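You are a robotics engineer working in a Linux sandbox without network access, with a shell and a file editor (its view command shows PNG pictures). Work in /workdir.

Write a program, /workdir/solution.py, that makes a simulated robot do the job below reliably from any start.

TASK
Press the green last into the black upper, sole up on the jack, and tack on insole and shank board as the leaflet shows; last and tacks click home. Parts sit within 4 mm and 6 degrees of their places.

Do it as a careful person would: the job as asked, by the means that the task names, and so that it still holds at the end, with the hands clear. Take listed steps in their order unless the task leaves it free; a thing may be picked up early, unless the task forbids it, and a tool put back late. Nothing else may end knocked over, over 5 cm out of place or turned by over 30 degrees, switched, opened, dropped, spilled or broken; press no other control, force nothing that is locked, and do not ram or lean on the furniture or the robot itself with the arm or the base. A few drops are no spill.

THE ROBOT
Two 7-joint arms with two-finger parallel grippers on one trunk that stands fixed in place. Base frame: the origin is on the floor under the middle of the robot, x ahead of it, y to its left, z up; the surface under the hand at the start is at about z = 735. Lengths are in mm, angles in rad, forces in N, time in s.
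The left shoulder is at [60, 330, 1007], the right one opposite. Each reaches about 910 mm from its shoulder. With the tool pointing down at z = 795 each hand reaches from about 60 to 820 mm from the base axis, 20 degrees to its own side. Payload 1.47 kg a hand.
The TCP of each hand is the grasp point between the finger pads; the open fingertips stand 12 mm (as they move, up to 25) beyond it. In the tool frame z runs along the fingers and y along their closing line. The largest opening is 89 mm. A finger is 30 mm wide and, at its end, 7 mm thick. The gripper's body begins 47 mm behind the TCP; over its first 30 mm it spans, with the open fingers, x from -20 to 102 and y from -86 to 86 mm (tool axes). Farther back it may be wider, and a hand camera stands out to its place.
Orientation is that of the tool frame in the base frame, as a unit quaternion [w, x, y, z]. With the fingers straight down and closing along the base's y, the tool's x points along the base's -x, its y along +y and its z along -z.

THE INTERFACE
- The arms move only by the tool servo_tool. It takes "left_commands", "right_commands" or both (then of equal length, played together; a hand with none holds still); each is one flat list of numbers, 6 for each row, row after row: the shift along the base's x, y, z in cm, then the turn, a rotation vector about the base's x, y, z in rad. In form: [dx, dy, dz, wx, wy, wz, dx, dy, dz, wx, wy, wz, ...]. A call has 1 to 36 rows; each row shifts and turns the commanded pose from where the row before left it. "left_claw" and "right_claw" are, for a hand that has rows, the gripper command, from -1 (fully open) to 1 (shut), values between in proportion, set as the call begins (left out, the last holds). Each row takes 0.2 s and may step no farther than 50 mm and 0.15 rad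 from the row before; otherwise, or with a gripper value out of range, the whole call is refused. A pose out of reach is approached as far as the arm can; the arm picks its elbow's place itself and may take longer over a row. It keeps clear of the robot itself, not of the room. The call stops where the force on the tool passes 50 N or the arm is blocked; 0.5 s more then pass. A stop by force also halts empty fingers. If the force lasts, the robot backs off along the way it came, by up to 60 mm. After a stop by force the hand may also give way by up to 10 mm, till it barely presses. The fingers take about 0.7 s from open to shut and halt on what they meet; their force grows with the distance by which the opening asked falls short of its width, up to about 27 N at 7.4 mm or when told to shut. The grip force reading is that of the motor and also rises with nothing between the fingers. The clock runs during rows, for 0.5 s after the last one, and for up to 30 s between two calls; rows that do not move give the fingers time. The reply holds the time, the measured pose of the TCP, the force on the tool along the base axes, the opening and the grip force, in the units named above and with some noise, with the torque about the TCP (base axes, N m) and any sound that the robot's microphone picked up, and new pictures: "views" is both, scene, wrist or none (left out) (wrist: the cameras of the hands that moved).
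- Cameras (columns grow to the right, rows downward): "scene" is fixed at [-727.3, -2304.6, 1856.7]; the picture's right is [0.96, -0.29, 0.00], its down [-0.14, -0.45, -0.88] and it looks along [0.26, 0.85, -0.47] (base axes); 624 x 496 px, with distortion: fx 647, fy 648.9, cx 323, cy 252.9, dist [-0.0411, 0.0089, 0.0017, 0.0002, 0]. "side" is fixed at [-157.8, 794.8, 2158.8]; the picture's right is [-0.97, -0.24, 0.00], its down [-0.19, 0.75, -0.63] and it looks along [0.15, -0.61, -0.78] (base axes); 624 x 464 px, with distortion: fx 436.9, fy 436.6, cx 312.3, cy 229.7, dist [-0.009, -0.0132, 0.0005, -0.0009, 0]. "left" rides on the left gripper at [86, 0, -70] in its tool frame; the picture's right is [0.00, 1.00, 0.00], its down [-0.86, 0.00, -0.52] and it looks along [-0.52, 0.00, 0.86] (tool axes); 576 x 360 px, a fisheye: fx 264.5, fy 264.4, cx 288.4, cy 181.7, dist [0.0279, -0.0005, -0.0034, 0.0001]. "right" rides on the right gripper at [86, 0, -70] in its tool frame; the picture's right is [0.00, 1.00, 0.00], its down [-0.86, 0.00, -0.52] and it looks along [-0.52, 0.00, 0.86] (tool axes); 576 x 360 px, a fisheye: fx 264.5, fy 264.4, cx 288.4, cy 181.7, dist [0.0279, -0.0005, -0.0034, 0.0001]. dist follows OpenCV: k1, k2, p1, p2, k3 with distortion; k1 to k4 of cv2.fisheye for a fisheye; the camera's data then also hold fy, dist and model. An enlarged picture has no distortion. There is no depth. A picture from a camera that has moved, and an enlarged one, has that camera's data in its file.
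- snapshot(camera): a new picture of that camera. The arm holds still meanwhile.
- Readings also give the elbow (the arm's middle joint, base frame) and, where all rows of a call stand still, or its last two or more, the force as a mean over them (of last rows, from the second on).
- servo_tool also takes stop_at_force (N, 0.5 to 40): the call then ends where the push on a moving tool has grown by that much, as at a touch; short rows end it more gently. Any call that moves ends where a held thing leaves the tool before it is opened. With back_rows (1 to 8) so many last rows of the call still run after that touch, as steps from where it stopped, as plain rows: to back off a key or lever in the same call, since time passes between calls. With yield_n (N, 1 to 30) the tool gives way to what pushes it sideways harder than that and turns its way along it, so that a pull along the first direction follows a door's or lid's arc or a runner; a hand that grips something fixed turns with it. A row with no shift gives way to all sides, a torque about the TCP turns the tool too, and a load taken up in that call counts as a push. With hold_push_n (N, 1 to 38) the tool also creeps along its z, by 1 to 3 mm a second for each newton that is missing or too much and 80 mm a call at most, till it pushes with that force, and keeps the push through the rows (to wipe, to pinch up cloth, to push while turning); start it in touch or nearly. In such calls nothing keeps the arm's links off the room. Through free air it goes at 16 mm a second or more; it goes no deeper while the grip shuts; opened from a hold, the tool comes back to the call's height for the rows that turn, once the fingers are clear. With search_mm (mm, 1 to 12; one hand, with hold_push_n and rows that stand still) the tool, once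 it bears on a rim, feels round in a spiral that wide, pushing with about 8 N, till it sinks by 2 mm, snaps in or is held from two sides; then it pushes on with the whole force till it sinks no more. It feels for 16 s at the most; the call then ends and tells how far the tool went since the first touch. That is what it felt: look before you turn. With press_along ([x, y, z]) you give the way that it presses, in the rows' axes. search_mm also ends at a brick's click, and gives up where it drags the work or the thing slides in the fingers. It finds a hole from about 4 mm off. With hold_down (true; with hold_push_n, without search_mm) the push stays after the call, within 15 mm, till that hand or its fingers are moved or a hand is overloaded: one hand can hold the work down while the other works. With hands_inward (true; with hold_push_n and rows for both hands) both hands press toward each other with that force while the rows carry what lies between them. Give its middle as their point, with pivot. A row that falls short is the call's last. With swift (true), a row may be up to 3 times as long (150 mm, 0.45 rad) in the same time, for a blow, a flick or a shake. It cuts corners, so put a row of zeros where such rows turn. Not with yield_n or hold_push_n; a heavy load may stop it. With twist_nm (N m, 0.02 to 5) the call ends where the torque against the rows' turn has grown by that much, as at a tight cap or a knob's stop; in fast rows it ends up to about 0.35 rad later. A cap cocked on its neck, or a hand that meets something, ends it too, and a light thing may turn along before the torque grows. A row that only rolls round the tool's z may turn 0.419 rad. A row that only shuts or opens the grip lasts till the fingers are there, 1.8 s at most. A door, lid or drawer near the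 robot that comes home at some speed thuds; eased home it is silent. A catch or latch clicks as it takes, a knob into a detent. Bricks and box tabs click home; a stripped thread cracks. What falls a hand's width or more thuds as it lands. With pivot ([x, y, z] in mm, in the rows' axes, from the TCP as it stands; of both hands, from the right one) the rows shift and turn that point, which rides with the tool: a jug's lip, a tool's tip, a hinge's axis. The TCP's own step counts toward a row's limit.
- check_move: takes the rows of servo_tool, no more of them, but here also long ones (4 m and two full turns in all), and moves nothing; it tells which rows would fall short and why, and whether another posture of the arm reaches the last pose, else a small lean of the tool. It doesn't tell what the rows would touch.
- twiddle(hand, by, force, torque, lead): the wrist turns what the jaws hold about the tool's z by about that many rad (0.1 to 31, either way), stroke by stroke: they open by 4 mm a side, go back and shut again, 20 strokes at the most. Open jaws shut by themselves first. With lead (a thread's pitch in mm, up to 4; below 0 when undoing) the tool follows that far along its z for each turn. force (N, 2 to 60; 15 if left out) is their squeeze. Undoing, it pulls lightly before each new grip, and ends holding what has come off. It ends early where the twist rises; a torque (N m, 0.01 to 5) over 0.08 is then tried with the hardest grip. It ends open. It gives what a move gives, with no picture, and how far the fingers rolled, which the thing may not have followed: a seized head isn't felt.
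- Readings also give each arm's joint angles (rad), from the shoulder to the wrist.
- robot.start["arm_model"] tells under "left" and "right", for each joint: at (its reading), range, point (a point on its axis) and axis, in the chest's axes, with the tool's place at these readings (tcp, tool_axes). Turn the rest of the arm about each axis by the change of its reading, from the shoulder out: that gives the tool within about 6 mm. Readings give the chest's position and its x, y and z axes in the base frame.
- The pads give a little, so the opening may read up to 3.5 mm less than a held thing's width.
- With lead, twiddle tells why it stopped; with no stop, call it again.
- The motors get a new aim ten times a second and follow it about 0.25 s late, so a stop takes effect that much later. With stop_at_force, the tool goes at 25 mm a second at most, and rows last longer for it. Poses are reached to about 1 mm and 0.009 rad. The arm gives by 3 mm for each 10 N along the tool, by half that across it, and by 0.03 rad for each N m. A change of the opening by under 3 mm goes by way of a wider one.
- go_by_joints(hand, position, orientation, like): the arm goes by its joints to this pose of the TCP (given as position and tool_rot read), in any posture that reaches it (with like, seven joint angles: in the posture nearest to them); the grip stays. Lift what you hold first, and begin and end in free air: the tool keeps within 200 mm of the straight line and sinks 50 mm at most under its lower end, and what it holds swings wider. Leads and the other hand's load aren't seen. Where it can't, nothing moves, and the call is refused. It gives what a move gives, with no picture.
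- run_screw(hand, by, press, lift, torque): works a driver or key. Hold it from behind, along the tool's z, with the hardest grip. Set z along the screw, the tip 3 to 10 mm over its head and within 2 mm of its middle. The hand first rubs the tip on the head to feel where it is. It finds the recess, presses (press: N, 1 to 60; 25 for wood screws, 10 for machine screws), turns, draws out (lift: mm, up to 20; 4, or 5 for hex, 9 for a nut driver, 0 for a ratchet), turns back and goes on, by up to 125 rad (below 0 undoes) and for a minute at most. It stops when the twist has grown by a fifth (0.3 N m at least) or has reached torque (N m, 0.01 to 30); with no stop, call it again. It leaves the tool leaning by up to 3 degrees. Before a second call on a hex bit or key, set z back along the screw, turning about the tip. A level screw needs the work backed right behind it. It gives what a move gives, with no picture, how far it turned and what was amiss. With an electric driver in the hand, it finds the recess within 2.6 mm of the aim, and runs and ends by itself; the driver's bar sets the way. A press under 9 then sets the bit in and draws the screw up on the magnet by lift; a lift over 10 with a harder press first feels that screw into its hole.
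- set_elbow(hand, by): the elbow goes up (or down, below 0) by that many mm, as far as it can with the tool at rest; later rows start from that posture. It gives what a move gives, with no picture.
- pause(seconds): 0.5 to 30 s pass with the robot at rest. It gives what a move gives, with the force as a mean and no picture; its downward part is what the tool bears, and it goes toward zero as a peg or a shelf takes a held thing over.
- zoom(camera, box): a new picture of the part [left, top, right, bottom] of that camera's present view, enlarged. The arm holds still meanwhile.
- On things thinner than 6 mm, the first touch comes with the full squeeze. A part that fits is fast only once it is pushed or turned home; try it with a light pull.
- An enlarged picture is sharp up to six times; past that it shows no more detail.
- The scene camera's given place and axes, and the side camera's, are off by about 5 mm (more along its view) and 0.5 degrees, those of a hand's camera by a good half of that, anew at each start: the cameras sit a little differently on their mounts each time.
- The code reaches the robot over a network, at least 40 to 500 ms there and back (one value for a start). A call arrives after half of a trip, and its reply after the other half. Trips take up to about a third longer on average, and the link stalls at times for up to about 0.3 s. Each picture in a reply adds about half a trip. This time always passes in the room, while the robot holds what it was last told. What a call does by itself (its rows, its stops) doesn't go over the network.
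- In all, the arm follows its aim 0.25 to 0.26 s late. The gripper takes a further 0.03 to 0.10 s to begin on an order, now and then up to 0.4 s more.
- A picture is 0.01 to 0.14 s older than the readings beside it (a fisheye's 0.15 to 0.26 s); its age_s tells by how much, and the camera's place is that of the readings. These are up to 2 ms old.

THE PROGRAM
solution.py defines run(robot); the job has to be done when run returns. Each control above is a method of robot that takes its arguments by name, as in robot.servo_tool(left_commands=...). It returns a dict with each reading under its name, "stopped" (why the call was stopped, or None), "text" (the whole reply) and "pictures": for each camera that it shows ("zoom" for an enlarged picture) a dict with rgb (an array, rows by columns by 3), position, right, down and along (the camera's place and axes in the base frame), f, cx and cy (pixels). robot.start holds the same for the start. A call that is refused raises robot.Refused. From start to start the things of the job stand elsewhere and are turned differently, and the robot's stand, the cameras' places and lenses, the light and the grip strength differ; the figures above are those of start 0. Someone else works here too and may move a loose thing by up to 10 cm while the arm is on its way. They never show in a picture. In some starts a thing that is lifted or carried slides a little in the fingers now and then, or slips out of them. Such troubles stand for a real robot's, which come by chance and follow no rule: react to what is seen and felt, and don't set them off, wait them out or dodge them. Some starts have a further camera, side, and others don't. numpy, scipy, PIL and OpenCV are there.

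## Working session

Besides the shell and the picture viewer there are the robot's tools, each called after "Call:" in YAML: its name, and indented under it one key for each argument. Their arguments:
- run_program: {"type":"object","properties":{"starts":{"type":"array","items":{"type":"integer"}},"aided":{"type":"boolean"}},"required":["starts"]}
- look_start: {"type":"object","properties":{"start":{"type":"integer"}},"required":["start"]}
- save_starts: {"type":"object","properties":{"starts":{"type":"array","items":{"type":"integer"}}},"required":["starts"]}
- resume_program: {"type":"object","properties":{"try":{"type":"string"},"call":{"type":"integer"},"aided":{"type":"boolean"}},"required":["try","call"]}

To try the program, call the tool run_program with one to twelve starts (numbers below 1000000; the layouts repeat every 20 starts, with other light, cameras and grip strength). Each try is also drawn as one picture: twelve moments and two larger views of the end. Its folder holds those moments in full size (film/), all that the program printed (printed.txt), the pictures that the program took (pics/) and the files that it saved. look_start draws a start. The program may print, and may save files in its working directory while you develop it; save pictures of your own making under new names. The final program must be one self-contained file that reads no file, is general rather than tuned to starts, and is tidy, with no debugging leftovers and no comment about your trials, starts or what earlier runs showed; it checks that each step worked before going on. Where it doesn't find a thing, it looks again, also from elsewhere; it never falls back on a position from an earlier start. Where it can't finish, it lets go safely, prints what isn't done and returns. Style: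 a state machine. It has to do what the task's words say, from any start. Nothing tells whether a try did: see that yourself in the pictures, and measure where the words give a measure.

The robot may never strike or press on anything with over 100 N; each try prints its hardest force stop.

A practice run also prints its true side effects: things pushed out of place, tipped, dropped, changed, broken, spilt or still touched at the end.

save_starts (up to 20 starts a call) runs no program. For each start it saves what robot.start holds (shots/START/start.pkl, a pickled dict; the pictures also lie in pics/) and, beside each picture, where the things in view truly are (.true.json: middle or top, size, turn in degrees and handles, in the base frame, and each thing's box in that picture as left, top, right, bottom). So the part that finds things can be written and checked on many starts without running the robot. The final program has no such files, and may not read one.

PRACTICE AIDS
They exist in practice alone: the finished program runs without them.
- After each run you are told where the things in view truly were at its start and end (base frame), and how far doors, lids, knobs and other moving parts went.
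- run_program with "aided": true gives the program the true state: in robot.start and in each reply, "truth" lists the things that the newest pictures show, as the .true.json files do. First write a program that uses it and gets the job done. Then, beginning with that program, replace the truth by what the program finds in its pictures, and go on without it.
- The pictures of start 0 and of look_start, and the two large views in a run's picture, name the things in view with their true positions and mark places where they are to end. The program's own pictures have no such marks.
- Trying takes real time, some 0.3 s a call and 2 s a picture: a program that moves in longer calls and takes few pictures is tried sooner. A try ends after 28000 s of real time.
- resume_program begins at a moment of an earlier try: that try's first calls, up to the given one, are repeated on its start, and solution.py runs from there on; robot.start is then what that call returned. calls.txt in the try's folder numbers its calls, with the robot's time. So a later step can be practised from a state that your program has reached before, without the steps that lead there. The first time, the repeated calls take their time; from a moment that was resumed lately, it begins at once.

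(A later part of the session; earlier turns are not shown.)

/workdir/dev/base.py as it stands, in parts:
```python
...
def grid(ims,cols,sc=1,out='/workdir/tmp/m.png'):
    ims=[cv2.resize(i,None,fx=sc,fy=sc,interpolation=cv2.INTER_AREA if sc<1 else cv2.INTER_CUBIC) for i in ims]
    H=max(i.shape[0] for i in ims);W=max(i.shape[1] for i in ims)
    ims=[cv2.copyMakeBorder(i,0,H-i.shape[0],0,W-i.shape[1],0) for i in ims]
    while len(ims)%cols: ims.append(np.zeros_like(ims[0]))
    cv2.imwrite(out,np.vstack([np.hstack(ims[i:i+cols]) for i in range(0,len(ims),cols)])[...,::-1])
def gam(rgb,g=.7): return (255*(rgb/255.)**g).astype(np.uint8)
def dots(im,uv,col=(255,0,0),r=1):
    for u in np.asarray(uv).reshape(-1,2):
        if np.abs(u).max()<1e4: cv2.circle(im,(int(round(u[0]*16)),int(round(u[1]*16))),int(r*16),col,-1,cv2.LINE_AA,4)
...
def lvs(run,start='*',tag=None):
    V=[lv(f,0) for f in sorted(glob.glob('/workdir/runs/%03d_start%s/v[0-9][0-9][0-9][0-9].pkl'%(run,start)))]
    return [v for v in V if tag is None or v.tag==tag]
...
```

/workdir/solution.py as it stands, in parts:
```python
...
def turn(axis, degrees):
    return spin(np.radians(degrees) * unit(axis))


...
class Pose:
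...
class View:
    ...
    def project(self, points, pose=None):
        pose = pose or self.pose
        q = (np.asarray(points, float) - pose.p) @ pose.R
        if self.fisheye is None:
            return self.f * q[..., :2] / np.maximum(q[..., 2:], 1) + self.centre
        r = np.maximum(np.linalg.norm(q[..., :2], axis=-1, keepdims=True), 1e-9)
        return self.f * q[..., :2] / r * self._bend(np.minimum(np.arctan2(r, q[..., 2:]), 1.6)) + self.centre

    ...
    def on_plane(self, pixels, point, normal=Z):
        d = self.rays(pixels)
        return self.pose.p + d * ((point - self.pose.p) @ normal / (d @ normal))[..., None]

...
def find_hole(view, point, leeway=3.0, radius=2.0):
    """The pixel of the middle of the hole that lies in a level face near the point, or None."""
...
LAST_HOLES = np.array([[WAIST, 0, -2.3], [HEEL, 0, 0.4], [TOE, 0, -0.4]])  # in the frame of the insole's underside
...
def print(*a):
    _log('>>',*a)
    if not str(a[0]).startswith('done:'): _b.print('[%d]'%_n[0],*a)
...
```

```bash
cd /workdir; cut -c1-170 src/22_tables.py; cat src/22b_obstacles.py src/23_parts.py src/24_finding.py
```

```text
UPPER_SHAPE = loft([
    [-0.8, 0.1, 71.1, 0, 0, 0, 0, 0, 0, 0], [-0.5, 0.2, 73.4, 9.3, 8.6, 8.9, 8.5, 7.7, 7, 6.7],
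    [-0.3, 0.2, 73, 19.6, 19, 19.1, 18.2, 16.8, 15.6, 15], [-0.3, 0.3, 72.5, 27.7, 26.5, 26.4, 25.3, 23.2, 21.5, 20.4],
    [-0.4, 0.3, 71.9, 33.2, 31.4, 31.1, 29.7, 26.5, 24.4, 23.4], [-0.8, 0.4, 71.2, 36.5, 35.1, 34.2, 31.9, 28.7, 26.1, 25],
    [-1.2, 0.5, 70.3, 37.1, 35.9, 34.6, 31.9, 29, 26.3, 25.2], [-1.8, 0.7, 69.7, 36, 35.2, 34, 31.6, 28.6, 25.9, 24.8],
    [-2.9, 0.7, 69.7, 35, 33.8, 32.7, 30.9, 28.1, 25.1, 24.5], [-4.1, 0.9, 70.2, 35.2, 34.1, 32.8, 31, 29, 24.9, 21.9],
    [-3.6, 1, 63.3, 38.7, 37.1, 35.9, 34.1, 31.9, 23.7, 15.6], [-2.1, 1.2, 53.1, 43.2, 41.8, 40.9, 39.1, 34.1, 20, 2.6],
    [-0.2, 1.3, 45.4, 47.7, 46.1, 45.7, 43.6, 35.6, 22.2, 3.5], [1.3, 1.6, 41.1, 48.1, 46.6, 46.6, 45.3, 37.9, 23.1, 4.5],
    [2.3, 1.7, 37.6, 43.7, 43.3, 43.2, 42.1, 37.6, 22.6, 5.5], [3.1, 1.8, 35.5, 37.2, 37.5, 37.6, 36.8, 33.9, 21.4, 6.6],
    [3.3, 1.9, 33.8, 30.5, 31, 31.1, 30.5, 28.8, 20.4, 7.5], [3.2, 1.9, 33.1, 22.8, 23.5, 23.3, 22.9, 22.6, 18.4, 7.6],
    [3, 1.8, 32.6, 15.6, 15.4, 15.3, 15.1, 14.9, 13.7, 6.5], [2.5, 1.7, 32.9, 7.2, 6.1, 6.1, 6.2, 6.3, 6.8, 3.7],
    [2, 1.7, 30.9, 0, 0, 0, 0, 0, 0, 0],
], [[-130.9, -128.1, -127.8, -126.6, -123.2, -120.5, -119.1], [132.5, 130.3, 129.8, 129.8, 129.5, 129.9, 129.8]])

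LAST_SHAPE = loft([
    [-0.6, 1.2, 83.8, 0, 0, 0, 0, 0, 0, 0], [-0.5, 1.1, 84.5, 8.2, 8.9, 8.6, 8.2, 7, 6.6, 6.3],
    [-0.4, 0.9, 85.2, 16, 16.6, 16.6, 16.4, 14.5, 13, 12.1], [-0.3, 0.8, 85, 22.2, 22.9, 23.8, 22.2, 19.8, 17.6, 16.2],
    [-0.4, 0.8, 85.2, 25.5, 27, 27.9, 25, 21.9, 19.8, 18.1], [-0.3, 0.8, 85.2, 27.7, 30.1, 30.5, 27.5, 23.7, 21.2, 19.3],
    [-0.4, 1.1, 85.2, 28.5, 31, 30.7, 27.9, 23.8, 20.8, 19.7], [-0.3, 1.7, 85.2, 28.5, 31.2, 31.2, 28.2, 23.3, 19.6, 19],
    [-0.4, 2.1, 85.4, 27.2, 29.8, 31.6, 28.5, 22.5, 17.7, 16], [-1.8, 2.3, 84.6, 28.5, 29.4, 30.9, 29.2, 21.7, 13.1, 8.4],
    [-2.6, 2.1, 69.9, 31.1, 32, 32.5, 31.5, 24, 8.3, 0.9], [-2.4, 1.6, 57.5, 36, 36.5, 36.4, 35.9, 27.9, 10, 1],
    [-1, 1.2, 48.3, 39.7, 40.6, 40.2, 40, 27.6, 11.6, 1], [0.4, 1.2, 42.8, 40.6, 41.7, 40.8, 39, 26.8, 12.4, 1],
    [1.5, 1.6, 39.2, 37.2, 38.3, 37.4, 34.9, 26.3, 12.5, 1], [1.7, 2.7, 36.5, 31.3, 32.3, 32.1, 29.9, 24.4, 11.6, 1],
    [2.1, 4.2, 34.8, 24.8, 25.8, 25.5, 23.7, 20, 10.1, 1], [2.2, 6, 33.5, 17.9, 19, 18.5, 17.2, 14.3, 7.7, 1.1],
    [2, 7.7, 32.7, 11, 11.6, 11.7, 11.1, 9.1, 5.4, 1.1], [1.5, 9.3, 32.2, 5.3, 5.7, 5.9, 5.7, 4.8, 3.1, 1.1],
    [0.9, 11, 32.1, 0, 0, 0, 0, 0, 0, 0],
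], [[-121.1, -122.6, -123.9, -121.7, -117.3, -114.2, -112.8], [126.7, 126.8, 126.3, 125.1, 120, 112.3, 106.1]])



# ---------------------------------------------------------------- obstacles


class Block:
    """A box in the room. Its back may lean: the front face then slopes away by so much per mm of height."""

    def __init__(self, pose, x, y, z, lean=0.0):
        self.inv, self.lean = pose.inv, lean
        self.low, self.high = np.array([x, y, z], float).T

    def distance(self, points):
        q = self.inv @ points
        out = np.maximum(self.low - q, q - self.high)
        if self.lean:
            slope = (self.low[0] + self.lean * (q[:, 2] - self.low[2]) - q[:, 0]) / np.hypot(1, self.lean)
            out[:, 0] = np.maximum(out[:, 0], slope)
        return np.linalg.norm(np.maximum(out, 0), axis=1) + np.minimum(out.max(1), 0)

    def shades(self, point):
        """Whether a point is under the block or behind it."""
        q = self.inv @ point
        return q[0] > self.low[0] and self.low[1] - 0.5 * (q[0] - self.low[0]) < q[1] < self.high[1] + 0.5 * (q[0] - self.low[0])


class Prism:
    """Whatever stands, up to some height, on the marked cells of a square grid round the pose."""

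    def __init__(self, pose, marked, grain, height):
        self.inv, self.grain, self.height = pose.inv, grain, height
        self.field = grain * (ndimage.distance_transform_edt(~marked) - ndimage.distance_transform_edt(marked))

    def distance(self, points):
        q, half = self.inv @ points, len(self.field) // 2
        cells = np.clip(q[:, :2] / self.grain, -half, half)
        aside = ndimage.map_coordinates(self.field, cells.T + half, order=1, mode="nearest")
        out = np.c_[aside + np.linalg.norm(q[:, :2] - cells * self.grain, axis=1), q[:, 2] - self.height]
        return np.linalg.norm(np.maximum(out, 0), axis=1) + np.minimum(out.max(1), 0)

# ---------------------------------------------------------------- the parts

BENCH = 735.0
RAILS = 14.0  # the height of the rails on which the sheets are laid out
THICK = 3.0
LEAN = 0.7  # of the leaflets, mm back for each mm up


def rectangle(x, y):
    return [(x[0], y[0]), (x[1], y[0]), (x[1], y[1]), (x[0], y[1])]


class Sheet:
    """The insole or the shank board. Its frame is on the upper face, at the waist hole, with x to the toe."""

    GRIP = -53.0  # between two rails

    def __init__(self, name, colour, layer, holes, edges):
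        self.name, self.holes, self.on_seat = name, np.outer(holes, X), Pose(layer * THICK * Z)
        x, left, right = np.array(edges, float).T
        self.outline = np.r_[np.c_[x, left], np.c_[x, right][::-1]]
        self.pattern = Pattern(((colour,), 0, [self.outline]))
        self.points = np.c_[self.outline, np.zeros(len(self.outline))]
        left, right = (np.interp(self.GRIP - 15, x, side) for side in (left, right))
        self.width, self.centre = left - right, (left + right) / 2


HEEL, WAIST, TOE = -95.0, 0.0, 75.0
INSOLE = Sheet("insole", "white", 1, (WAIST, HEEL, TOE), [
    (-122, 5, -5), (-118, 14, -14), (-110, 21, -21), (-100, 25, -25), (-85, 26.5, -26), (-70, 27.5, -25.5),
    (-35, 28.5, -21), (-20, 30.5, -20.5), (0, 33.5, -24), (25, 38, -33.5), (45, 39.5, -39.5), (60, 37.5, -40),
    (80, 31.5, -35.5), (100, 21.5, -26), (115, 10.5, -15), (122, 2, -6)])
SHANK = Sheet("shank board", "red", 2, (WAIST, HEEL), [
    (-116, 4, -4), (-110, 16, -16), (-103, 21, -21), (-94, 23.3, -23.3), (10, 18, -18), (17.5, 12, -12)])


class Shoe:
    """The upper or the last. Its frame is that of its shape."""

    def __init__(self, name, paints, solid, give, take):
        self.name, self.paints, self.solid = name, paints, solid
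        self.give, self.take = give, np.array(take)
        self.points = solid.corners[::3].reshape(-1, 3)
        self.pattern = Pattern((paints, 30, [np.r_[solid.corners[:, 1, :2], solid.corners[::-1, -2, :2]]]))

    def resting(self, place, yaw, roll):
        """Its pose on the bench; the roll is 0 with the sole up and 180 with the sole down."""
        R = turn(Z, yaw) @ turn(X, roll) @ DOWNWARD
        middle = R @ self.solid.middle
        return Pose([place[0] - middle[0], place[1] - middle[1], BENCH - (self.points @ R[2]).min()], R)

    def blocks(self, pose):
        return [Block(pose, *np.transpose([self.points.min(0), self.points.max(0)]))]


# Where the tool is in the part: for the hand that picks it up by the ankle, and for the one that takes it by the sole.
# On the heavy last the fingers lean, so that their lower corners pinch it over its centre of mass.
UPPER = Shoe("upper", ("black", "dark"), UPPER_SHAPE, give=Pose([-35, -2, 62]), take=(-15, -3, 5))
LAST = Shoe("last", ("green",), LAST_SHAPE, give=Pose([-31, 0, 61], turn(Y, 12)), take=(-21, -1, 1.5))

LAST_HOLES = np.array([[WAIST, 0, -2.3], [HEEL, 0, 0.4], [TOE, 0, -0.4]])  # in the frame of the insole's underside

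# The jack's frame is under the middle of its plate, with x from the heel cup to the toe pad.
PLATE = 12.0
CUP = [(-45, 39), (-90, 39), (-116, 28), (-127, 11), (-127, -11), (-116, -28), (-90, -39), (-45, -39)]
JACK = Pattern(
    (("steel", "orange"), PLATE, [rectangle((-138, 138), (-54, 54))]),
    (("orange",), 77, [rectangle((72, 91), (-25, 25)),
                       CUP + [(-45, -26), (-85, -26), (-103, -14), (-103, 14), (-85, 26), (-45, 26)]]))
SHOE_ON_JACK = Pose([4, 0.5, 124], DOWNWARD)
SEAT_ON_JACK = Pose([7, 1, 125.4])


def jack_blocks(jack):
    cup = cv2.fillPoly(np.zeros((301, 301), np.uint8), [np.array(CUP)[:, ::-1] + 150], 1)
    return {"plate": [Block(jack, (-138, 138), (-54, 54), (0, PLATE))],
            "jack": [Block(jack, (70, 93), (-26, 26), (0, 81)), Prism(jack, cv2.dilate(cup, disc(1)) > 0, 1.0, 78)]}


# A tack's frame is under its head, with x along the pin.
HEAD, PIN, FLANGE = 16.2, 16.6, 6.05
SPOOL = lathe((-HEAD, -15.6, -14, -13.2, -3, -2.2, 0), (5.4, FLANGE, FLANGE, 4.9, 4.9, FLANGE, FLANGE))


class Tack:
    """One of the three tacks, by the hole that it goes into."""

    points = np.vstack([SPOOL.corners[::5, ::2].reshape(-1, 3), np.outer(np.linspace(0, PIN, 6), X)])

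    def __init__(self, name, x, sheets):
        self.name, self.hole = name, np.array([x, 0, sheets * THICK])


TACKS = (Tack("waist tack", WAIST, 2), Tack("heel tack", HEEL, 2), Tack("toe tack", TOE, 1))

# ---------------------------------------------------------------- finding the parts in pictures


def find_heads(view, level):
    """The yellow patches that are about as large as a tack's head at this level: their middles (pixels) and masks."""
    scale = view.scale(view.on_plane(view.centre, level * Z))
    mask = cv2.morphologyEx(np.uint8(paint(view, "yellow") > 0.5), cv2.MORPH_CLOSE, disc(max(1.5, 1.5 * scale)))
    _, labels, stats, middles = cv2.connectedComponentsWithStats(mask)
    return [(middles[i], labels == i) for i in range(1, len(stats)) if 35 < stats[i, cv2.CC_STAT_AREA] / scale**2 < 700]


def find_head(view, near, leeway):
    """The head nearest to a point, if there is one within the leeway."""
    def away(head):
        return np.linalg.norm(head[0] - view.project(near)) / view.scale(near)

    return min((head for head in find_heads(view, near[2]) if away(head) < leeway), key=away, default=None)


def pin_marks(view, tack):
    """Points along that part of the pin which the head does not hide from the view."""
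    slant = np.radians(np.clip(angle(tack.R[:, 0], tack.p - view.pose.p), 25, 90))
    return np.outer(np.linspace(min(1.5 + FLANGE / np.tan(slant), PIN - 6), PIN - 2.5, 24), X)


def find_pin(view, tack, leeway, swing):
    """Looks for the pin's two edges within so many mm and degrees of the tack's pin.

    Returns how clear they are (0 to 1.5), and two pixels on the line between them.
    """
    grain, marks = 0.13, pin_marks(view, tack)
    along, across = marks[:, :1] - marks[:, 0].mean(), unit(np.cross(tack.R[:, 0], tack.p - view.pose.p))
    offsets = np.arange(-leeway - 2.7, leeway + 2.7, grain)
    image = cv2.GaussianBlur(tones(view.rgb), (0, 0), 0.2 * view.scale(tack.p)) * np.float32([0.6, 3, 2])
    best = -1.0, None
    for slope in np.tan(np.radians(np.arange(-swing, swing + 0.1, 1.0))):
        points = (tack @ marks)[:, None] + across * (offsets + slope * along)[..., None]
        strip = ndimage.uniform_filter1d(sample(image, view.project(points)), 5, axis=0)
        edge = np.sqrt(np.minimum(np.linalg.norm(np.gradient(strip, grain, axis=1), axis=-1), 0.8)).mean(0)
        score = np.minimum(edge[10:-30], edge[30:-10]) + (edge[10:-30] + edge[30:-10] - edge[:-40] - edge[40:]) / 2
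        if score.max() > best[0]:
            best = float(score.max()), view.project(points[[0, -1], score.argmax() + 20])
    return best


def pin_misses(views, tack, lines):
    """How far (mm) the tack's pin is from the planes in which the views saw it."""
    return np.concatenate([(tack @ pin_marks(view, tack)[[0, -1]] - view.pose.p) @ unit(np.cross(*view.rays(pixels)))
                           for view, pixels in zip(views, lines)])


def tack_pose(middle, direction):
    """The pose of a tack from the middle of its head and the direction of its pin."""
    direction = unit(direction)
    up = Z if abs(direction[2]) < 0.9 else X
    return Pose(middle + HEAD / 2 * direction, frame(direction, up - direction * (up @ direction)))


def fit_tack(views, near, leeway):
    """A tack that lies or stands near a point, from views in which its whole head shows; or None."""
    heads = [find_head(view, near, leeway) for view in views]
    if any(head is None for head in heads):
        return None
    middle = triangulate(views, [pixel for pixel, _ in heads])

    def overlap(tack):
        masks = [(SPOOL.mask(view, tack) > 0, mask) for view, (_, mask) in zip(views, heads)]
        return min((a & b).sum() / (a | b).sum() for a, b in masks)

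    lying = max((tack_pose(middle, turn(Z, yaw) @ X + rise * Z) for yaw in range(0, 180, 12) for rise in (-0.35, 0, 0.35)),
                key=overlap)
    standing = tack_pose(middle, -Z)
    if overlap(standing) > overlap(lying):
        return standing if overlap(standing) > 0.75 else None
    lying = fit_shape(SPOOL, views, lying, [1, 1, 1, 20, 20, 20], reach=(1.5, 1, 0.6))[1]
    tacks = [tack_pose(lying @ SPOOL.middle, way * lying.R[:, 0]) for way in (1, -1)]
    tack = max(tacks, key=lambda t: sum(find_pin(view, t, 1.0, 4)[0] for view in views))
    middle, direction, seen = tack @ SPOOL.middle, tack.R[:, 0], [find_pin(view, tack, 1.0, 4)[1] for view in views]
    step = solve(lambda s: pin_misses(views, tack_pose(middle, direction + s), seen), [0.04] * 3, 0.4)
    tack = tack_pose(middle, direction + step)
    return tack if overlap(tack) > 0.8 else None


def fit_held_tack(views, tool, held):
    """The tack's pose in the tool frame, from the hand's own view and one from the side; or None."""
    start, heads = held, [np.argwhere(paint(view, "yellow") > 0.5)[:, ::-1] for view in views]
    for leeways in (((2.5, 2), (5, 14)), ((1.5, 2), (2, 5))):
        tack = tool @ held
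        lines = [find_pin(view, tack, *leeway) for view, leeway in zip(views, leeways)]
        rims = []
        for view, head in zip(views, heads):
            along = unit(view.project(tack @ X) - view.project(tack.p))
            head = head[np.linalg.norm(head - view.project(tack.p), axis=1) < 13 * view.scale(tack.p)]
            if len(head) > 8 * view.scale(tack.p) ** 2:
                rims.append((view, along, np.percentile(head @ along, 99.5)))

        def misses(step):
            moved = tool @ start.nudged(step)
            ends = [((view.project(moved @ SPOOL.corners[-1]) @ along).max() - rim) / view.scale(moved.p) / 4
                    for view, along, rim in rims]
            return np.r_[pin_misses(views, moved, [pixels for _, pixels in lines]), ends]

        held = start.nudged(solve(misses, [4, 1.5, 4, 0.015, 0.15, 0.015], 0.25))
    return held if min(clear for clear, _ in lines) > 0.55 else None


class Plan:
    """What the views show of the bench, laid out on its plane."""

    def __init__(self, views, middle, reach, grain):
        self.middle, self.points, self.grain = middle, level_grid(middle, reach, grain), grain
        self.mat, self.white = (self.painted(views, name) for name in ("mat", "white"))

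    def painted(self, views, name):
        laid = [lay(view, paint(view, name), self.points) for view in views]
        return np.any([(share > 0.5) & seen for share, seen in laid], axis=0)

    def screen(self, azimuth):
        """From 0 to 1, how much stands close by the middle toward this azimuth."""
        q = (self.points - self.middle) @ turn(Z, azimuth)
        return 1 - self.mat[(q[..., 0] > 11) & (q[..., 0] < 24) & (np.abs(q[..., 1]) < 10)].mean()

    def relief(self, view, tack):
        """What the view from above shows round a tack. Boards have a low rim; all else is as high as the tack block."""
        q = tack.inv @ view.on_plane(view.project(self.points), tack.p, tack.R[:, 2])
        itself = (q[..., 0] > -HEAD - 2) & (q[..., 0] < PIN + 2) & (np.abs(q[..., 1]) < np.where(q[..., 0] < 2, FLANGE + 2, 3.5))
        marked = cv2.morphologyEx(np.uint8(~self.painted([view], "mat or its glow") & ~itself), cv2.MORPH_OPEN, disc(2))
        islands = ndimage.binary_fill_holes(marked == 0) & (marked > 0)
        sheets = cv2.morphologyEx(marked * (self.white | self.painted([view], "red")), cv2.MORPH_OPEN, disc(4))
        high = islands | (sheets > 0) | (cv2.erode(marked, disc(12 / self.grain)) > 0)
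        return [Prism(Pose(self.middle), marked > 0, self.grain, 4.5), Prism(Pose(self.middle), high, self.grain, 22)]

    def leaflets(self, beyond):
        """A block for each of the big white boards that lean on the bench beyond this x."""
        paper = np.uint8(self.white & ~self.mat & (self.points[..., 0] > beyond))
        paper = cv2.morphologyEx(paper, cv2.MORPH_CLOSE, disc(6 / self.grain))
        labels = ndimage.label(paper)[0]
        cores = cv2.erode(np.uint8(ndimage.binary_fill_holes(paper)), disc(40 / self.grain), borderValue=0)
        blocks = []
        for label in set(labels[cores > 0]) - {0}:
            points = self.points[labels == label]

            def front(yaw):
                turned = points @ turn(Z, yaw)
                return turned[turned[:, 0] < np.percentile(turned[:, 0], 0.1) + 12]

            yaw = max(range(-20, 21), key=lambda y: len(front(y)))
            edge = front(yaw)
            blocks.append(Block(Pose(BENCH * Z, turn(Z, yaw)), edge[:, 0].min() + np.array([-4, 200]),
                                (edge[:, 1].min() - 10, edge[:, 1].max() + 10), (0, 270), LEAN))
        return blocks


def match_shoe(shoe, view, poses, leeway):
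    """Shifts each pose across the view to where the shoe's paint best fills its silhouette. Gives scores and poses."""
    def small(image):
        return cv2.resize(np.float32(image), None, fx=0.25, fy=0.25, interpolation=cv2.INTER_AREA)

    share = small((2 * paint(view, *shoe.paints) - 1) * (1 - hidden_by(view, view.hands)))
    matches = []
    for pose in poses:
        middle = pose @ shoe.solid.middle
        scale = view.scale(middle) / 4
        mask, pad = small(shoe.solid.mask(view, pose)), int(leeway * scale)
        ring = cv2.dilate(mask, disc(10 * scale)) - mask
        kernel = mask / (2 * mask.sum() + 1) - ring / (2 * ring.sum() + 1)
        _, score, _, at = cv2.minMaxLoc(cv2.matchTemplate(np.pad(share, pad), kernel, cv2.TM_CCORR))
        found = view.on_plane(view.project(middle) + 4 * (np.array(at) - pad), middle, view.pose.R[:, 2])
        matches.append((score, pose.shifted(found - middle)))
    return matches


def fit_lying_shoe(shoe, views, rough):
    """The shoe on the bench near a rough pose, whichever side it lies on. The first view is the one from above."""
    guesses = []
    for end, roll in itertools.product((0, 180), (180, 100, -100, 0)):
        poses = [shoe.resting(rough.p, heading(rough.R[:, 0]) + end + yaw, roll) for yaw in range(-18, 19, 6)]
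        pose = max(match_shoe(shoe, views[0], poses, 60), key=first)[1]
        pose = shoe.resting(pose @ shoe.solid.middle, heading(pose.R[:, 0]), roll)
        guesses.append((sum(match_shoe(shoe, view, [pose], 6)[0][0] for view in views), pose))
    best = 0.0, None
    for _, guess in sorted(guesses, key=first, reverse=True)[:3]:
        best = max(best, fit_shape(shoe.solid, views, guess, [15, 15, 3, 8, 4, 8]), key=first)
        if best[0] > 0.7:
            break
    return best
```

```bash
cd /workdir; cat dev/dbg.py dev/base.py dev/vs.py dev/ed.py
```

```text
# ---- development only
import os as _os, pickle as _pk, traceback as _tb, time as _tm
np.set_printoptions(precision=1,suppress=True,linewidth=200)
import builtins as _b
def _log(*a):
    with open('log.txt','a') as f: _b.print(*a,file=f)
def print(*a):
    _log('>>',*a)
    if not str(a[0]).startswith('done:'): _b.print('[%d]'%_n[0],*a)
_n=[0]; _truth={}; _tag=['']; _job=[None]
_call=Cell.call; _wall={}; _t0=_tm.time()
def _logged(self,control,**a):
    _n[0]+=1
    t0=_tm.time(); s0=self.reply['time_s']
    try: r=_call(self,control,**a); _w=_wall.setdefault(control,[0,0,0]); _w[0]+=1; _w[1]+=_tm.time()-t0; _w[2]+=self.reply['time_s']-s0
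    except Trouble as e: _log('   [%d]'%_n[0],str(e)[:200],*([np.round(getattr(self,a['hand']).joints,2).tolist(),np.round(a['like'],2).tolist()] if 'like' in a else [])); raise
    if r.get('truth') is not None and r.get('pictures'):
        seen={}
        for t in r['truth']: seen.setdefault(t['name'],[]).append(t)
        _truth.update(seen)
    snd=[l for l in r['text'].split('\n') if l.startswith('heard')]
    st=r['stopped'] or ''
    if 'as much as was asked' in st: st='touch %s'%[h.pose.p for h in self.arms if h.name+'_commands' in a][0]
    if st or snd: _log('   [%d]'%_n[0],st[:120],*snd)
    return r
Cell.call=_logged
_pic=Arm.picture
def _saved(self,*a,**k):
    v=_pic(self,*a,**k); v.n=_n[0]; v.tag=_tag[0]; v.arm=self.name
    v.tools={h.name:(h.pose.p,h.pose.R,h.gap) for h in(self,self.other)}; v.truth=dict(_truth)
    d=dict(v.__dict__); d['tones']=None; d['given']=(v.given.p,v.given.R); d['pose']=(v.pose.p,v.pose.R); d['rgb']=cv2.imencode('.png',v.rgb)[1]
    _pk.dump(d,open('v%04d.pkl'%_n[0],'wb')); return v
Arm.picture=_saved
def ps(P): return 'None' if P is None else '%s r%s'%(P.p.round(1),np.degrees(rotvec(P.R)).round(1))
def psu(P): return '%s r%s'%(P.p.round(1),np.degrees(rotvec(P.R@DOWNWARD)).round(1))
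def tr(*names):
    for n in names:
        for t in _truth.get(n,[]): _log('   truth',n,t['centre'],t['yaw'],t['tilt'])
_NAMES={'upper':'moulded upper','last':'tack-holed last','insole':'punched insole','shank board':'shank board'}
def _spy(name,fmt):
    f=globals()[name]
    def g(*a,**k):
        r=f(*a,**k); s=fmt(r,*a)
        if s: _log('   [%d] %s'%(_n[0],name),s)
        return r
    globals()[name]=g
_spy('fit_shape',lambda r,s,*a: None if s is SPOOL else '%.2f mid %s %s'%(r[0],r[1]@s.middle,(ps if r[1].R[2,2]>-.5 else psu)(r[1])))
_spy('fit_holes',lambda r,s,*a: 'n%d %s miss %.2f'%(len(s),ps(r[0]),r[1]))
_spy('fit_mount',lambda r,s,*a: 'n%s %s miss %.2f'%([len(x) for x in s],ps(r[0]),r[1]))
_spy('fit_tack',lambda r,*a: 'None' if r is None else 'head %s az %.0f el %.0f'%(r@SPOOL.middle,heading(r.R[:,0]),np.degrees(np.arcsin(r.R[2,0]))))
_spy('fit_held_tack',lambda r,v,t,*a: 'None' if r is None else 'tip %s in tool %s askew %.1f'%(t@r@(PIN*X),r@(PIN*X),angle(t.R@r.R[:,0],-Z)))
_spy('triangulate',lambda r,*a: str(r) if _tag[0]=='DRIVE_TACK' else None)
_take=Arm.take
def _took(self,*a):
    try: _take(self,*a)
    finally: _log('   [%d] take'%_n[0],self.name,self.pose.p,'gap %.1f asked %.1f'%(self.gap,self.asked))
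Arm.take=_took
def _enc(o):
    if isinstance(o,(Pose,Block,Prism,Plan,View)): return ('obj',type(o).__name__,{k:_enc(v) for k,v in o.__dict__.items() if k!='tones'})
    if isinstance(o,(Shoe,Sheet,Tack)): return ('part',o.name)
    if isinstance(o,Arm): return ('arm',o.name)
    if isinstance(o,Grip): return ('grip',[_enc(x) for x in o])
    if isinstance(o,dict): return ('dict',[(_enc(k),_enc(v)) for k,v in o.items()])
    if isinstance(o,(list,tuple)): return ('list',[_enc(x) for x in o])
    return ('raw',o)
def _dec(e,job):
    if e[0]=='obj':
        C=globals()[e[1]]; o=C.__new__(C); o.__dict__.update({k:_dec(v,job) for k,v in e[2].items()}); o.tones=None; return o
    if e[0]=='part': return [p for p in(STRAYS,UPPER,LAST,INSOLE,SHANK,*TACKS) if p.name==e[1]][0]
    if e[0]=='arm': return getattr(job,e[1])
    if e[0]=='grip': return Grip(*[_dec(x,job) for x in e[1]])
    if e[0]=='dict': return {_dec(k,job):_dec(v,job) for k,v in e[1]}
    if e[0]=='list': return [_dec(x,job) for x in e[1]]
    return e[1]
def _wrap(name):
    f=getattr(Job,name.lower())
    def g(self):
        _tag[0]=name; _job[0]=self
        if name!='NEXT': _log('%d t%.0f %s'%(_n[0],self.cell.reply['time_s'],name),self.part.name if self.part else '')
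        if name!='NEXT' and _n[0] and not _os.path.exists('s%04d.bin'%_n[0]):
            st={k:getattr(self,k) for k in('todo','uncalibrated','rounds','heads','seen','jack','seat','tack')}
            st['blocks']={k:v for k,v in self.blocks.items() if k not in('jack','plate')}
            st['arms']=[(a.mount,a.grip,a.asked) for a in self.cell.arms]; st['state']=name; st['readings']=[(a.joints,a.pose,a.gap) for a in self.cell.arms]
            st['mat']=None if self.plan is None else np.packbits(self.plan.mat)
            import zlib; open('s%04d.bin'%_n[0],'wb').write(zlib.compress(_pk.dumps(_enc(st))))
        try: return f(self)
        except Trouble: raise
        except Exception: _log(_tb.format_exc()[-900:]); raise
        finally:
            if name.startswith(('CHECK','PRESS_LAST','PICK_S','SEAT','TURN')) and self.part: tr(*[_NAMES[p.name] for p in(UPPER,LAST,INSOLE,SHANK) if p.name==_was[0]])
            _was[0]=self.part.name if self.part else ''
    setattr(Job,name.lower(),g)
_was=['']
for _s in State:
    if _s is not State.DONE: _wrap(_s.name)
def resume(robot,blob,n,state=None,stop=None):
    import zlib,base64
    job=Job(robot); st=_dec(_pk.loads(zlib.decompress(base64.b64decode(blob))),job); _n[0]=n
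    for k in('todo','uncalibrated','rounds','heads','seen','jack','seat','tack'): setattr(job,k,st[k])
    job.blocks.update(st['blocks']); job.blocks.update(jack_blocks(job.jack)); job.cell.still=False
    for a,(m,g,k) in zip(job.cell.arms,st['arms']): a.mount,a.grip,a.asked=m,g,k
    P=Plan.__new__(Plan); P.middle=np.array([560,0,BENCH]); P.grain=4.; P.points=level_grid(P.middle,620,4.); P.mat=np.unpackbits(st['mat'])[:311*311].reshape(311,311)>0
    job.plan=P
    if isinstance(job.part,Tack): job.views=[None]
    first_state=getattr(job,(state or st['state']).lower()); job.survey=first_state
    if stop: setattr(job,stop.lower(),lambda:State.DONE)
    job.run()
_run=Job.run
def _timed(self):
    try: _run(self)
    finally: open('timing.txt','w').write('start %s wall %.0f cpu %.0f %s'%(_tm.strftime('%H:%M:%S',_tm.gmtime(_t0)),_tm.time()-_t0,_tm.process_time(),{k:np.round(v).tolist() for k,v in _wall.items()}))
Job.run=_timed
import pickle,glob,json,sys
import numpy as np
np.set_printoptions(precision=2,suppress=True,linewidth=200)
for _f in sorted(glob.glob('/workdir/src/*.py')): exec(compile(open(_f).read(),_f,'exec'))
def load(f): return pickle.load(open(f,'rb'))
def mount6(c): return Pose(c[:3],spin(c[3:6]))
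def grid(ims,cols,sc=1,out='/workdir/tmp/m.png'):
    ims=[cv2.resize(i,None,fx=sc,fy=sc,interpolation=cv2.INTER_AREA if sc<1 else cv2.INTER_CUBIC) for i in ims]
    H=max(i.shape[0] for i in ims);W=max(i.shape[1] for i in ims)
    ims=[cv2.copyMakeBorder(i,0,H-i.shape[0],0,W-i.shape[1],0) for i in ims]
    while len(ims)%cols: ims.append(np.zeros_like(ims[0]))
    cv2.imwrite(out,np.vstack([np.hstack(ims[i:i+cols]) for i in range(0,len(ims),cols)])[...,::-1])
def gam(rgb,g=.7): return (255*(rgb/255.)**g).astype(np.uint8)
def dots(im,uv,col=(255,0,0),r=1):
    for u in np.asarray(uv).reshape(-1,2):
        if np.abs(u).max()<1e4: cv2.circle(im,(int(round(u[0]*16)),int(round(u[1]*16))),int(r*16),col,-1,cv2.LINE_AA,4)
def qR(q): return Rotation.from_quat([q[1],q[2],q[3],q[0]]).as_matrix()
def tool(c,h): return Pose(c[h+'_position'],qR(c[h+'_tool_rot']))
def lv(run,n):
    f=glob.glob('/workdir/runs/%03d_*/v%04d.pkl'%(run,n))[0] if isinstance(run,int) else run
    d=load(f); v=View.__new__(View); v.__dict__.update(d); v.tones=None; v.rgb=cv2.imdecode(d['rgb'],1); v.given=Pose(*d['given']); v.pose=Pose(*d['pose']); v.hands=[Pose(*v.tools[v.arm][:2])@k for k in in_the_way(v.tools[v.arm][2])] if len(v.hands)==16 else v.hands; return v
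def lvs(run,start='*',tag=None):
    V=[lv(f,0) for f in sorted(glob.glob('/workdir/runs/%03d_start%s/v[0-9][0-9][0-9][0-9].pkl'%(run,start)))]
    return [v for v in V if tag is None or v.tag==tag]
def lab(im,t): im=np.ascontiguousarray(im); cv2.putText(im,str(t),(4,22),0,.8,(255,255,0),2); return im
def ps(P): return '%s r%s'%(P.p.round(1),np.degrees(rotvec(P.R)).round(1))
def psu(P): return '%s r%s'%(P.p.round(1),np.degrees(rotvec(P.R@DOWNWARD)).round(1))
DATA=[(17,1),(17,2),(17,3),(18,0),(18,6),(18,10),(18,15),(18,19),(18,12)]
def TT(v,n,i=0):
    t=v.truth[n][i]; return Pose(t['centre'],turn(Z,t['yaw']))
def cal(r,s,tag=None):
    M=load('/workdir/tmp/mounts.pkl'); V=lvs(r,s,tag)
    for v in V: v.pose=v.given@Pose(*M[r,s,v.arm])
    return V

def T6(t):
    "true tack pose (frame under head, x along pin)"
    e=np.radians(t['tilt']-90); a=np.radians(t['yaw']+90); d=np.array([np.cos(e)*np.cos(a),np.cos(e)*np.sin(a),np.sin(e)])
    return np.array(t['centre'],float),d
# vs.py run[:start[:tag]] cols scale [n ...|a-b]
exec(open('/workdir/dev/base.py').read())
r=sys.argv[1].split(':'); V=lvs(int(r[0]),*r[1:]); sel=[]
for a in sys.argv[4:]:
    a=[int(x) for x in a.split('-')]; sel+=range(a[0],a[-1]+1)
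if sel: V=[v for v in V if v.n in sel]
grid([lab(gam(v.rgb,.8),'%d %s'%(v.n,v.arm[0])) for v in V],int(sys.argv[2]),float(sys.argv[3]))
def sub(f,a,b,n=1):
    import glob
    f=glob.glob('/workdir/src/%s*'%f)[0] if '/' not in f else f
    s=open(f).read(); assert s.count(a)==n,(f,a,s.count(a)); open(f,'w').write(s.replace(a,b))
def cut(f,a,b,new=''):
    "replace from a up to (not including) b"
    import glob
    f=glob.glob('/workdir/src/%s*'%f)[0]; s=open(f).read(); assert s.count(a)==1,(a,s.count(a)); i=s.index(a); j=s.index(b,i); open(f,'w').write(s[:i]+new+s[j:])
```

```bash
cd /workdir; ls runs | tail -12; sed -n 1,200p runs/023_start3/log.txt | cut -c1-170 | head -90; echo; cat runs/024*/log.txt | cut -c1-170 | head -30; python dev/vs.py 24 4 0.6 160-175
```

```text
020_start12
021_start12
022_start1
022_start3
022_start5
023_start0
023_start1
023_start2
023_start3
023_start5
023_start9
024_start3
0 t0 SURVEY clearing of the jack
26 t63 CALIBRATE clearing of the jack
   [48] fit_mount n[21, 14] [ 0.8 -0.2 -3.7] r[ 0.4  0.1 -0. ] miss 0.16
48 t108 CALIBRATE clearing of the jack
   [61] go_by_joints was refused: it found no way there; nothing moved
   [72] fit_mount n[21, 13] [ 2.8 -0.1 -0.3] r[0.4 0.  0.1] miss 0.20
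72 t148 FIND_TACK clearing of the jack
>> done: clearing of the jack
72 t148 PICK_SHOE upper
   [82] fit_shape 0.90 mid [554.6 139.6 771.7] [554.1 139.  735. ] r[ 0.2 -0.5 -1.7]
   [85] fit_shape 0.90 mid [554.2 139.8 771.9] [553.7 139.2 735.1] r[ 0.2 -0.4 -1.9]
   [87] take left [518.9 137.9 797.4] gap 64.6 asked 0.0
   truth moulded upper [555.0, 139.0, 773.0] -1.0 180
88 t182 TURN_SHOE upper
   [95] fit_shape 0.82 mid [520.3 104.5 958.8] [518.6  67.8 959.5] r[-90.    1.1  -1.1]
   [95] fit_shape 0.82 mid [520.3 104.5 958.7] [518.6  67.8 959.6] r[-90.1   1.1  -1.1]
   [98] take right [504.5  73.9 962.6] gap 76.6 asked 0.0
   truth moulded upper [521.0, 107.0, 958.0] -1.0 90
101 t212 SEAT_SHOE upper
   [108] fit_shape 0.86 mid [558.1   8.  941.7] [557.8   9.1 978.5] r[-0.7  0.8 -0.1]
   [108] fit_shape 0.86 mid [558.    7.9 941.7] [557.7   9.1 978.5] r[-0.7  0.8 -0.1]
   [110] touch [541.   11.5 854.8]
   truth moulded upper [558.0, 8.0, 939.0] -1.0 1
112 t237 CHECK_UPPER upper
   [119] fit_shape 0.76 mid [558.6   6.8 822.7] [557.6   6.9 859.4] r[ 1.  -0.2  1.8]
>> done: upper
   truth moulded upper [559.0, 7.0, 820.0] 1.0 0
119 t247 PICK_SHOE last
   [129] fit_shape 0.80 mid [546.1 259.8 777.3] [545.1 260.1 734.2] r[ 0.8 -0.5 -1. ]
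   [132] fit_shape 0.96 mid [547.  259.9 777.5] [545.9 260.3 734.4] r[ 0.7 -0.5 -1. ]
   [134] take left [513.5 259.4 796.4] gap 55.8 asked 0.0
   truth tack-holed last [547.0, 260.0, 777.0] -1.0 180
135 t283 TURN_SHOE last
   [142] fit_shape 0.12 mid [526.7 234.1 961.8] [524.1 191.1 962.7] r[-90.7   3.5   1.1]
   [142] fit_shape 0.87 mid [500.9 190.4 957.1] [466.1 165.  957.6] r[-81.8  43.1 -37.7]
   [146] take right [498.5 190.9 962.5] gap 61.5 asked 0.0
   truth tack-holed last [501.0, 192.0, 957.0] -52.0 90
149 t319 SEAT_SHOE last
   [156] fit_shape 0.88 mid [558.    6.2 936.5] [556.2   5.8 979.5] r[ 0.9 -0.5 -0.3]
   [156] fit_shape 0.88 mid [558.    6.2 936.5] [556.2   5.8 979.5] r[ 0.9 -0.5 -0.3]
   [161] touch [537.   12.5 886.4]
   truth tack-holed last [558.0, 6.0, 936.0] 0.0 1
163 t346 PRESS_LAST last
   [166] touch [513.7  10.5 883.3]
   [167] touch [514.   10.7 883.3]
   [168]  heard: snap
   [169]  heard: pop
   truth tack-holed last [558.0, 6.0, 936.0] 0.0 1
>> PRESS_LAST: the right arm did not get where it should (None)
169 t356 RECOVER last
170 t357 PICK_SHOE last
   [202] fit_shape 0.09 mid [610.   55.4 787.5] [633.8  89.3 775.4] r[-32.5 -90.5 126.2]
   [202] fit_shape 0.28 mid [576.2   1.4 778.1] [578.8   4.7 821. ] r[-4.2  5.4 -0.6]
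   [202] fit_shape 0.12 mid [584.4  12.3 777.3] [586.5  10.7 820.3] r[  1.5  -2.5 176.3]
   truth tack-holed last [559.0, 6.0, 817.0] 0.0 1
>> PICK_SHOE: the last is not where it was seen
202 t415 RECOVER last
204 t424 PICK_SHOE last
   truth tack-holed last [559.0, 6.0, 817.0] 0.0 1
>> PICK_SHOE: the last is not where it was seen
225 t459 RECOVER last
226 t465 PICK_SHOE last
   [257] fit_shape 0.14 mid [619.3   4.6 780.6] [616.5  -5.9 822.3] r[14.5 -1.6 -1.5]
   [257] fit_shape 0.22 mid [569.3   2.  778.5] [569.2  -6.9 820.7] r[   3.5   18.2 -177.1]
   [257] fit_shape 0.20 mid [601.  -13.9 784. ] [602.9  28.2 774.9] r[   4.1 -110.4  136.9]
   truth tack-holed last [559.0, 6.0, 817.0] 0.0 1
>> PICK_SHOE: the last is not where it was seen
257 t523 RECOVER last
259 t532 PICK_SHOE last
   [290] fit_shape 0.25 mid [585.5   6.7 784. ] [576.4   2.8 826. ] r[  5.6 -10.1  -0.8]
   [290] fit_shape 0.13 mid [587.4  -7.6 777.7] [590.8   0.9 819.8] r[  3.   18.1 172.3]
   [290] fit_shape 0.18 mid [585.2  33.  782.3] [577.6  -9.  776.3] r[ 13.6 112.7 129.4]
   truth tack-holed last [559.0, 6.0, 817.0] 0.0 1
>> PICK_SHOE: the last is not where it was seen
290 t588 RECOVER last
292 t598 PICK_SHOE last
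   truth tack-holed last [559.0, 6.0, 817.0] 0.0 1
>> PICK_SHOE: the last is not where it was seen
313 t633 RECOVER last
314 t639 PICK_SHOE last
   [346] fit_shape 0.18 mid [601.3  -1.4 779.8] [596.1   1.3 822.6] r[-3.4 -5.1  2. ]
   [346] fit_shape 0.22 mid [605.3  -3.8 781.8] [601.9  38.7 775.3] r[  -6.8  113.9 -133.3]
   [346] fit_shape 0.25 mid [613.6   2.4 783.6] [605.7  43.8 774.6] r[77.9  6.7  6.5]
   truth tack-holed last [559.0, 6.0, 817.0] 0.0 1
>> PICK_SHOE: the last is not where it was seen
346 t697 RECOVER last
348 t706 PICK_SHOE last
   [379] fit_shape 0.20 mid [620.4   3.2 779.2] [619.   -0.7 822.1] r[5.5 0.  2. ]
   [379] fit_shape 0.13 mid [618.9  -0.5 776.9] [620.6  -1.3 820. ] r[  0.4  -1.1 178.9]
   [379] fit_shape 0.08 mid [609.8  43.5 784.7] [588.2  79.6 775.1] r[74.7 21.7 21.3]

   [171] fit_holes n5 [562.8   2.6 860.1] r[ 0.   2.7 -5. ] miss 1.24
>> SURVEY: the holes of the last do not show where they should
171 t349 RECOVER last
172 t352 PICK_SHOE last
   [204] fit_shape 0.20 mid [576.2   4.5 778.5] [575.4   2.2 821.5] r[ 3.4  1.1 -4.3]
   [204] fit_shape 0.12 mid [585.   13.4 777.7] [588.2  10.3 820.6] r[  3.8  -5.7 176.8]
   [204] fit_shape 0.07 mid [605.   44.1 785.5] [633.1  75.3 775.5] r[-36.2 -89.5 117.3]
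   truth tack-holed last [560.0, 2.0, 817.0] -2.0 1
>> PICK_SHOE: the last is not where it was seen
204 t411 RECOVER last
205 t424 PICK_SHOE last
   truth tack-holed last [560.0, 2.0, 817.0] -2.0 1
>> PICK_SHOE: the last is not where it was seen
226 t459 RECOVER last
226 t459 PICK_SHOE last
   [257] fit_shape 0.11 mid [536.2  35.  780. ] [510.6   0.6 775.2] r[-80.5  25.2 -28.2]
   [257] fit_shape 0.17 mid [590.   12.8 778.3] [590.4  11.8 821.4] r[  1.9   2.7 -22.1]
   [257] fit_shape 0.07 mid [603.8  39.6 788.7] [632.4  69.2 775.7] r[-39.1 -83.5 121.7]
   truth tack-holed last [560.0, 2.0, 817.0] -2.0 1
>> PICK_SHOE: the last is not where it was seen
257 t523 RECOVER last
258 t533 PICK_SHOE last
   [289] fit_shape 0.18 mid [577.1   5.1 778. ] [575.9   2.5 821.1] r[ 3.9  0.5 -5.2]
   [289] fit_shape 0.12 mid [583.3  13.4 777.3] [584.8   7.4 820. ] r[  0.3 -12.  178.2]
   [289] fit_shape 0.15 mid [542.4  28.5 781.1] [518.2  -6.7 775.4] r[-80.4  21.8 -28.4]
   truth tack-holed last [560.0, 2.0, 817.0] -2.0 1
>> PICK_SHOE: the last is not where it was seen
289 t589 RECOVER last
290 t596 PICK_SHOE last
   truth tack-holed last [560.0, 2.0, 817.0] -2.0 1
```

View /workdir/tmp/m.png

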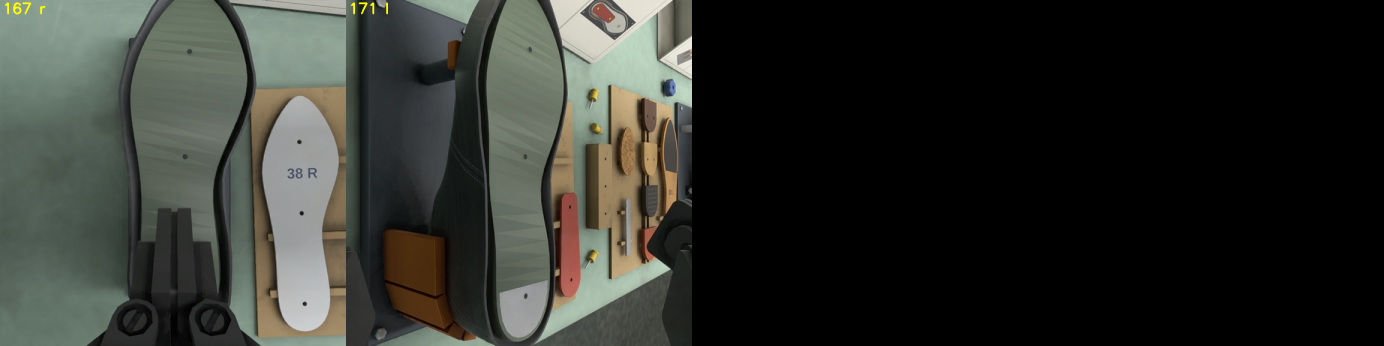

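```bash
cd /workdir; cat dev/fake.py; tail -30 solution.py | cut -c1-200; cat > tmp/a.py <<'E'
exec(open('/workdir/dev/base.py').read())
V=lvs(24,3)[:2]
pose=Pose([562.8,2.6,860.1],turn(Z,-2))
ims=[]
for v in V:
    im=gam(v.rgb).copy()
    for h in LAST_HOLES:
        px=find_hole(v,pose@h,9); print(v.n,h,px, None if px is None else v.on_plane(px,pose@h))
        dots(im,v.project(pose@h),(255,0,0),2)
        if px is not None: dots(im,px,(0,255,0),2)
    ims.append(im)
print(V[0].truth.get('tack-holed last'),V[0].truth.get('moulded upper'))
grid(ims,2,1)
E
python tmp/a.py
```

```text
# offline: restore a Job from a snapshot with a kinematic fake robot
exec(open('/workdir/dev/base.py').read())
import zlib,re
_d=open('/workdir/dev/dbg.py').read()
exec(_d[_d.index('def _dec'):_d.index('def _wrap')])
class Fake:
    class Refused(Exception): pass
    def __init__(s,start): s.start=load('/workdir/shots/%d/start.pkl'%(start%20)); s.verbose=False
    def put(s,arm,q,pose=None):
        P=pose or arm.forward(q)[0]
        r={arm.name+'_position':P.p,arm.name+'_tool_rot':np.roll(Rotation.from_matrix(P.R).as_quat(),1),arm.name+'_joint angles':q,'stopped':None,'text':''}
        s.cell.reply.update(r); return r
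    def go_by_joints(s,hand,position,orientation,like):
        if s.verbose: print('  go',hand,np.round(position),np.round(like,2))
        return s.put(getattr(s.cell,hand),np.array(like),Pose(position,qR(orientation)))
    def pause(s,seconds): return {'stopped':None,'text':''}
    def servo_tool(s,**k):
        for arm in s.cell.arms:
            if arm.name+'_commands' in k:
                P,q=arm.pose,arm.joints
                for row in np.reshape(k[arm.name+'_commands'],(-1,6)):
                    P=P.nudged(np.r_[row[:3]*10,row[3:]]); q2=arm.inverse(P,q)
                    if q2 is None: print('  servo cannot follow',P.p); break
                    q=q2
                r=s.put(arm,q,P)
                if arm.name+'_claw' in k: r[arm.name+'_finger_gap']=(1-k[arm.name+'_claw'])*OPEN/2
        return r
def restore(run,n,start='*'):
    f=glob.glob('/workdir/runs/%03d_start%s/s%04d.bin'%(run,start,n))[0]
    rb=Fake(int(re.search(r'start(\d+)',f).group(1))); job=Job(rb); rb.cell=job.cell
    st=_dec(pickle.loads(zlib.decompress(open(f,'rb').read())),job)
    for k in('todo','uncalibrated','rounds','heads','seen','jack','seat','tack'): setattr(job,k,st[k])
    job.blocks.update(st['blocks']); job.blocks.pop('trunk',0); job.blocks.update(jack_blocks(job.jack))
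    for a,(m,g,k) in zip(job.cell.arms,st['arms']):
        a.mount,a.grip,a.asked=m,g,k; rb.put(a,a.posture(a.home),a.home)
    for a,e in zip(job.cell.arms,st.get('readings',[])):
        rb.put(a,e[0],e[1]); job.cell.reply[a.name+'_finger_gap']=e[2]
    P=Plan.__new__(Plan); P.middle=np.array([560,0,BENCH]); P.grain=4.; P.points=level_grid(P.middle,620,4.); P.mat=np.unpackbits(st['mat'])[:311*311].reshape(311,311)>0
    job.plan=P
    return job
def why(arm,q):
    pose=arm.forward(q)[0]; pts=pose@arm.skin(3); m,r=arm.links(q)
    E,S=np.vstack([pts,m]),np.r_[np.zeros(len(pts)),r]; out={}
    for k,g in arm.cell.blocks.items():
        d=np.min([b.distance(E) for b in g],axis=0)-S if g else np.array([999]); i=d.argmin(); out[getattr(k,'name',k)]=(round(d.min()),'hand' if i<len(pts) else i-len(pts))
    T,TS=arm.other.balls(); d=cdist(E,T)-TS-S[:,None]; i,j=np.unravel_index(d.argmin(),d.shape); out['other']=(round(d.min()),'hand' if i<len(pts) else i-len(pts),j)
    return {k:v for k,v in out.items() if v[0]<40}
    job.plan=P
    if isinstance(job.part,Tack): job.views=[None]
    first_state=getattr(job,(state or st['state']).lower()); job.survey=first_state
    if stop: setattr(job,stop.lower(),lambda:State.DONE)
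    job.run()
_run=Job.run
def _timed(self):
    try: _run(self)
    finally: open('timing.txt','w').write('start %s wall %.0f cpu %.0f %s'%(_tm.strftime('%H:%M:%S',_tm.gmtime(_t0)),_tm.time()-_t0,_tm.process_time(),{k:np.round(v).tolist() for k,v in _wall.items()}
Job.run=_timed
def run(robot): resume(robot,'eJztmguQFMUZx2du7m5OwNozKQ2iMusLSCUF+KgSItADRFEPkQCiBI3s3a3sHcfusbennIIzBrkTswYt1jKKwSdiGSrxFSOUcYZHUCoPNWoZnxkiWPiquwLMrXLupB/b8+jp2dujklSlsl/Vze30/Lv7+379dc+3B3r1PVXTBG
def _exp(self):
    arm, seat = self.right, self.jack @ SEAT_ON_JACK
    def st(t):
        self.cell.call('pause',seconds=0.6); _log(t,arm.pose.p,arm.reading('wrist_force'))
    def look():
        arm.claw(OPEN); P=self.measure_holes(LAST_HOLES, seat); tr('moulded upper','tack-holed last')
        V=self.left.look(seat @ [0,0,-20],150,260,[(75,90),(65,90)]); self.left.park(); arm.claw(0); return P
    P=look()
    for x,base in ((-45,seat),(-45,P),(-70,P),(10,P),(60,P)):
        tool = base @ Pose([x, 0, tip_reach(0)], DOWNWARD)
        arm.carry(tool.shifted(45 * Z)); c=self.cell.clicks
        for f in (5,8,8):
            arm.feel(tool.shifted(-12*Z),f,step=5 if f==5 else 2); st('x%d f%d'%(x,f))
            if self.cell.clicks>c: break
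        arm.rise(50)
        if self.cell.clicks>c: break
    look()
    return State.DONE
Job.press_last=_exp
167 [ 0.   0.  -2.3] [308.   260.68] [561.46   2.41 857.8 ]
167 [-95.    0.    0.4] [287.17 485.38] [466.32  11.12 860.5 ]
167 [75.   0.  -0.4] [315.54  85.76] [635.91  -0.61 859.7 ]
171 [ 0.   0.  -2.3] [298.49 260.67] [561.45   2.91 857.8 ]
171 [-95.    0.    0.4] [299.14 493.05] [466.32   5.48 860.5 ]
171 [75.   0.  -0.4] [306.11  82.46] [635.84   0.41 859.7 ]
[{'name': 'tack-holed last', 'centre': [560.0, 2.0, 817.0], 'size': [252.0, 85.0, 85.0], 'yaw': -2.0, 'tilt': 1, 'foot_top_z': [773.0, 861.0]}] [{'name': 'moulded upper', 'centre': [560.0, 3.0, 821.0], 'size': [267.0, 99.0, 76.0], 'yaw': -2.0, 'tilt': 0, 'foot_top_z': [782.0, 859.0]}]
```

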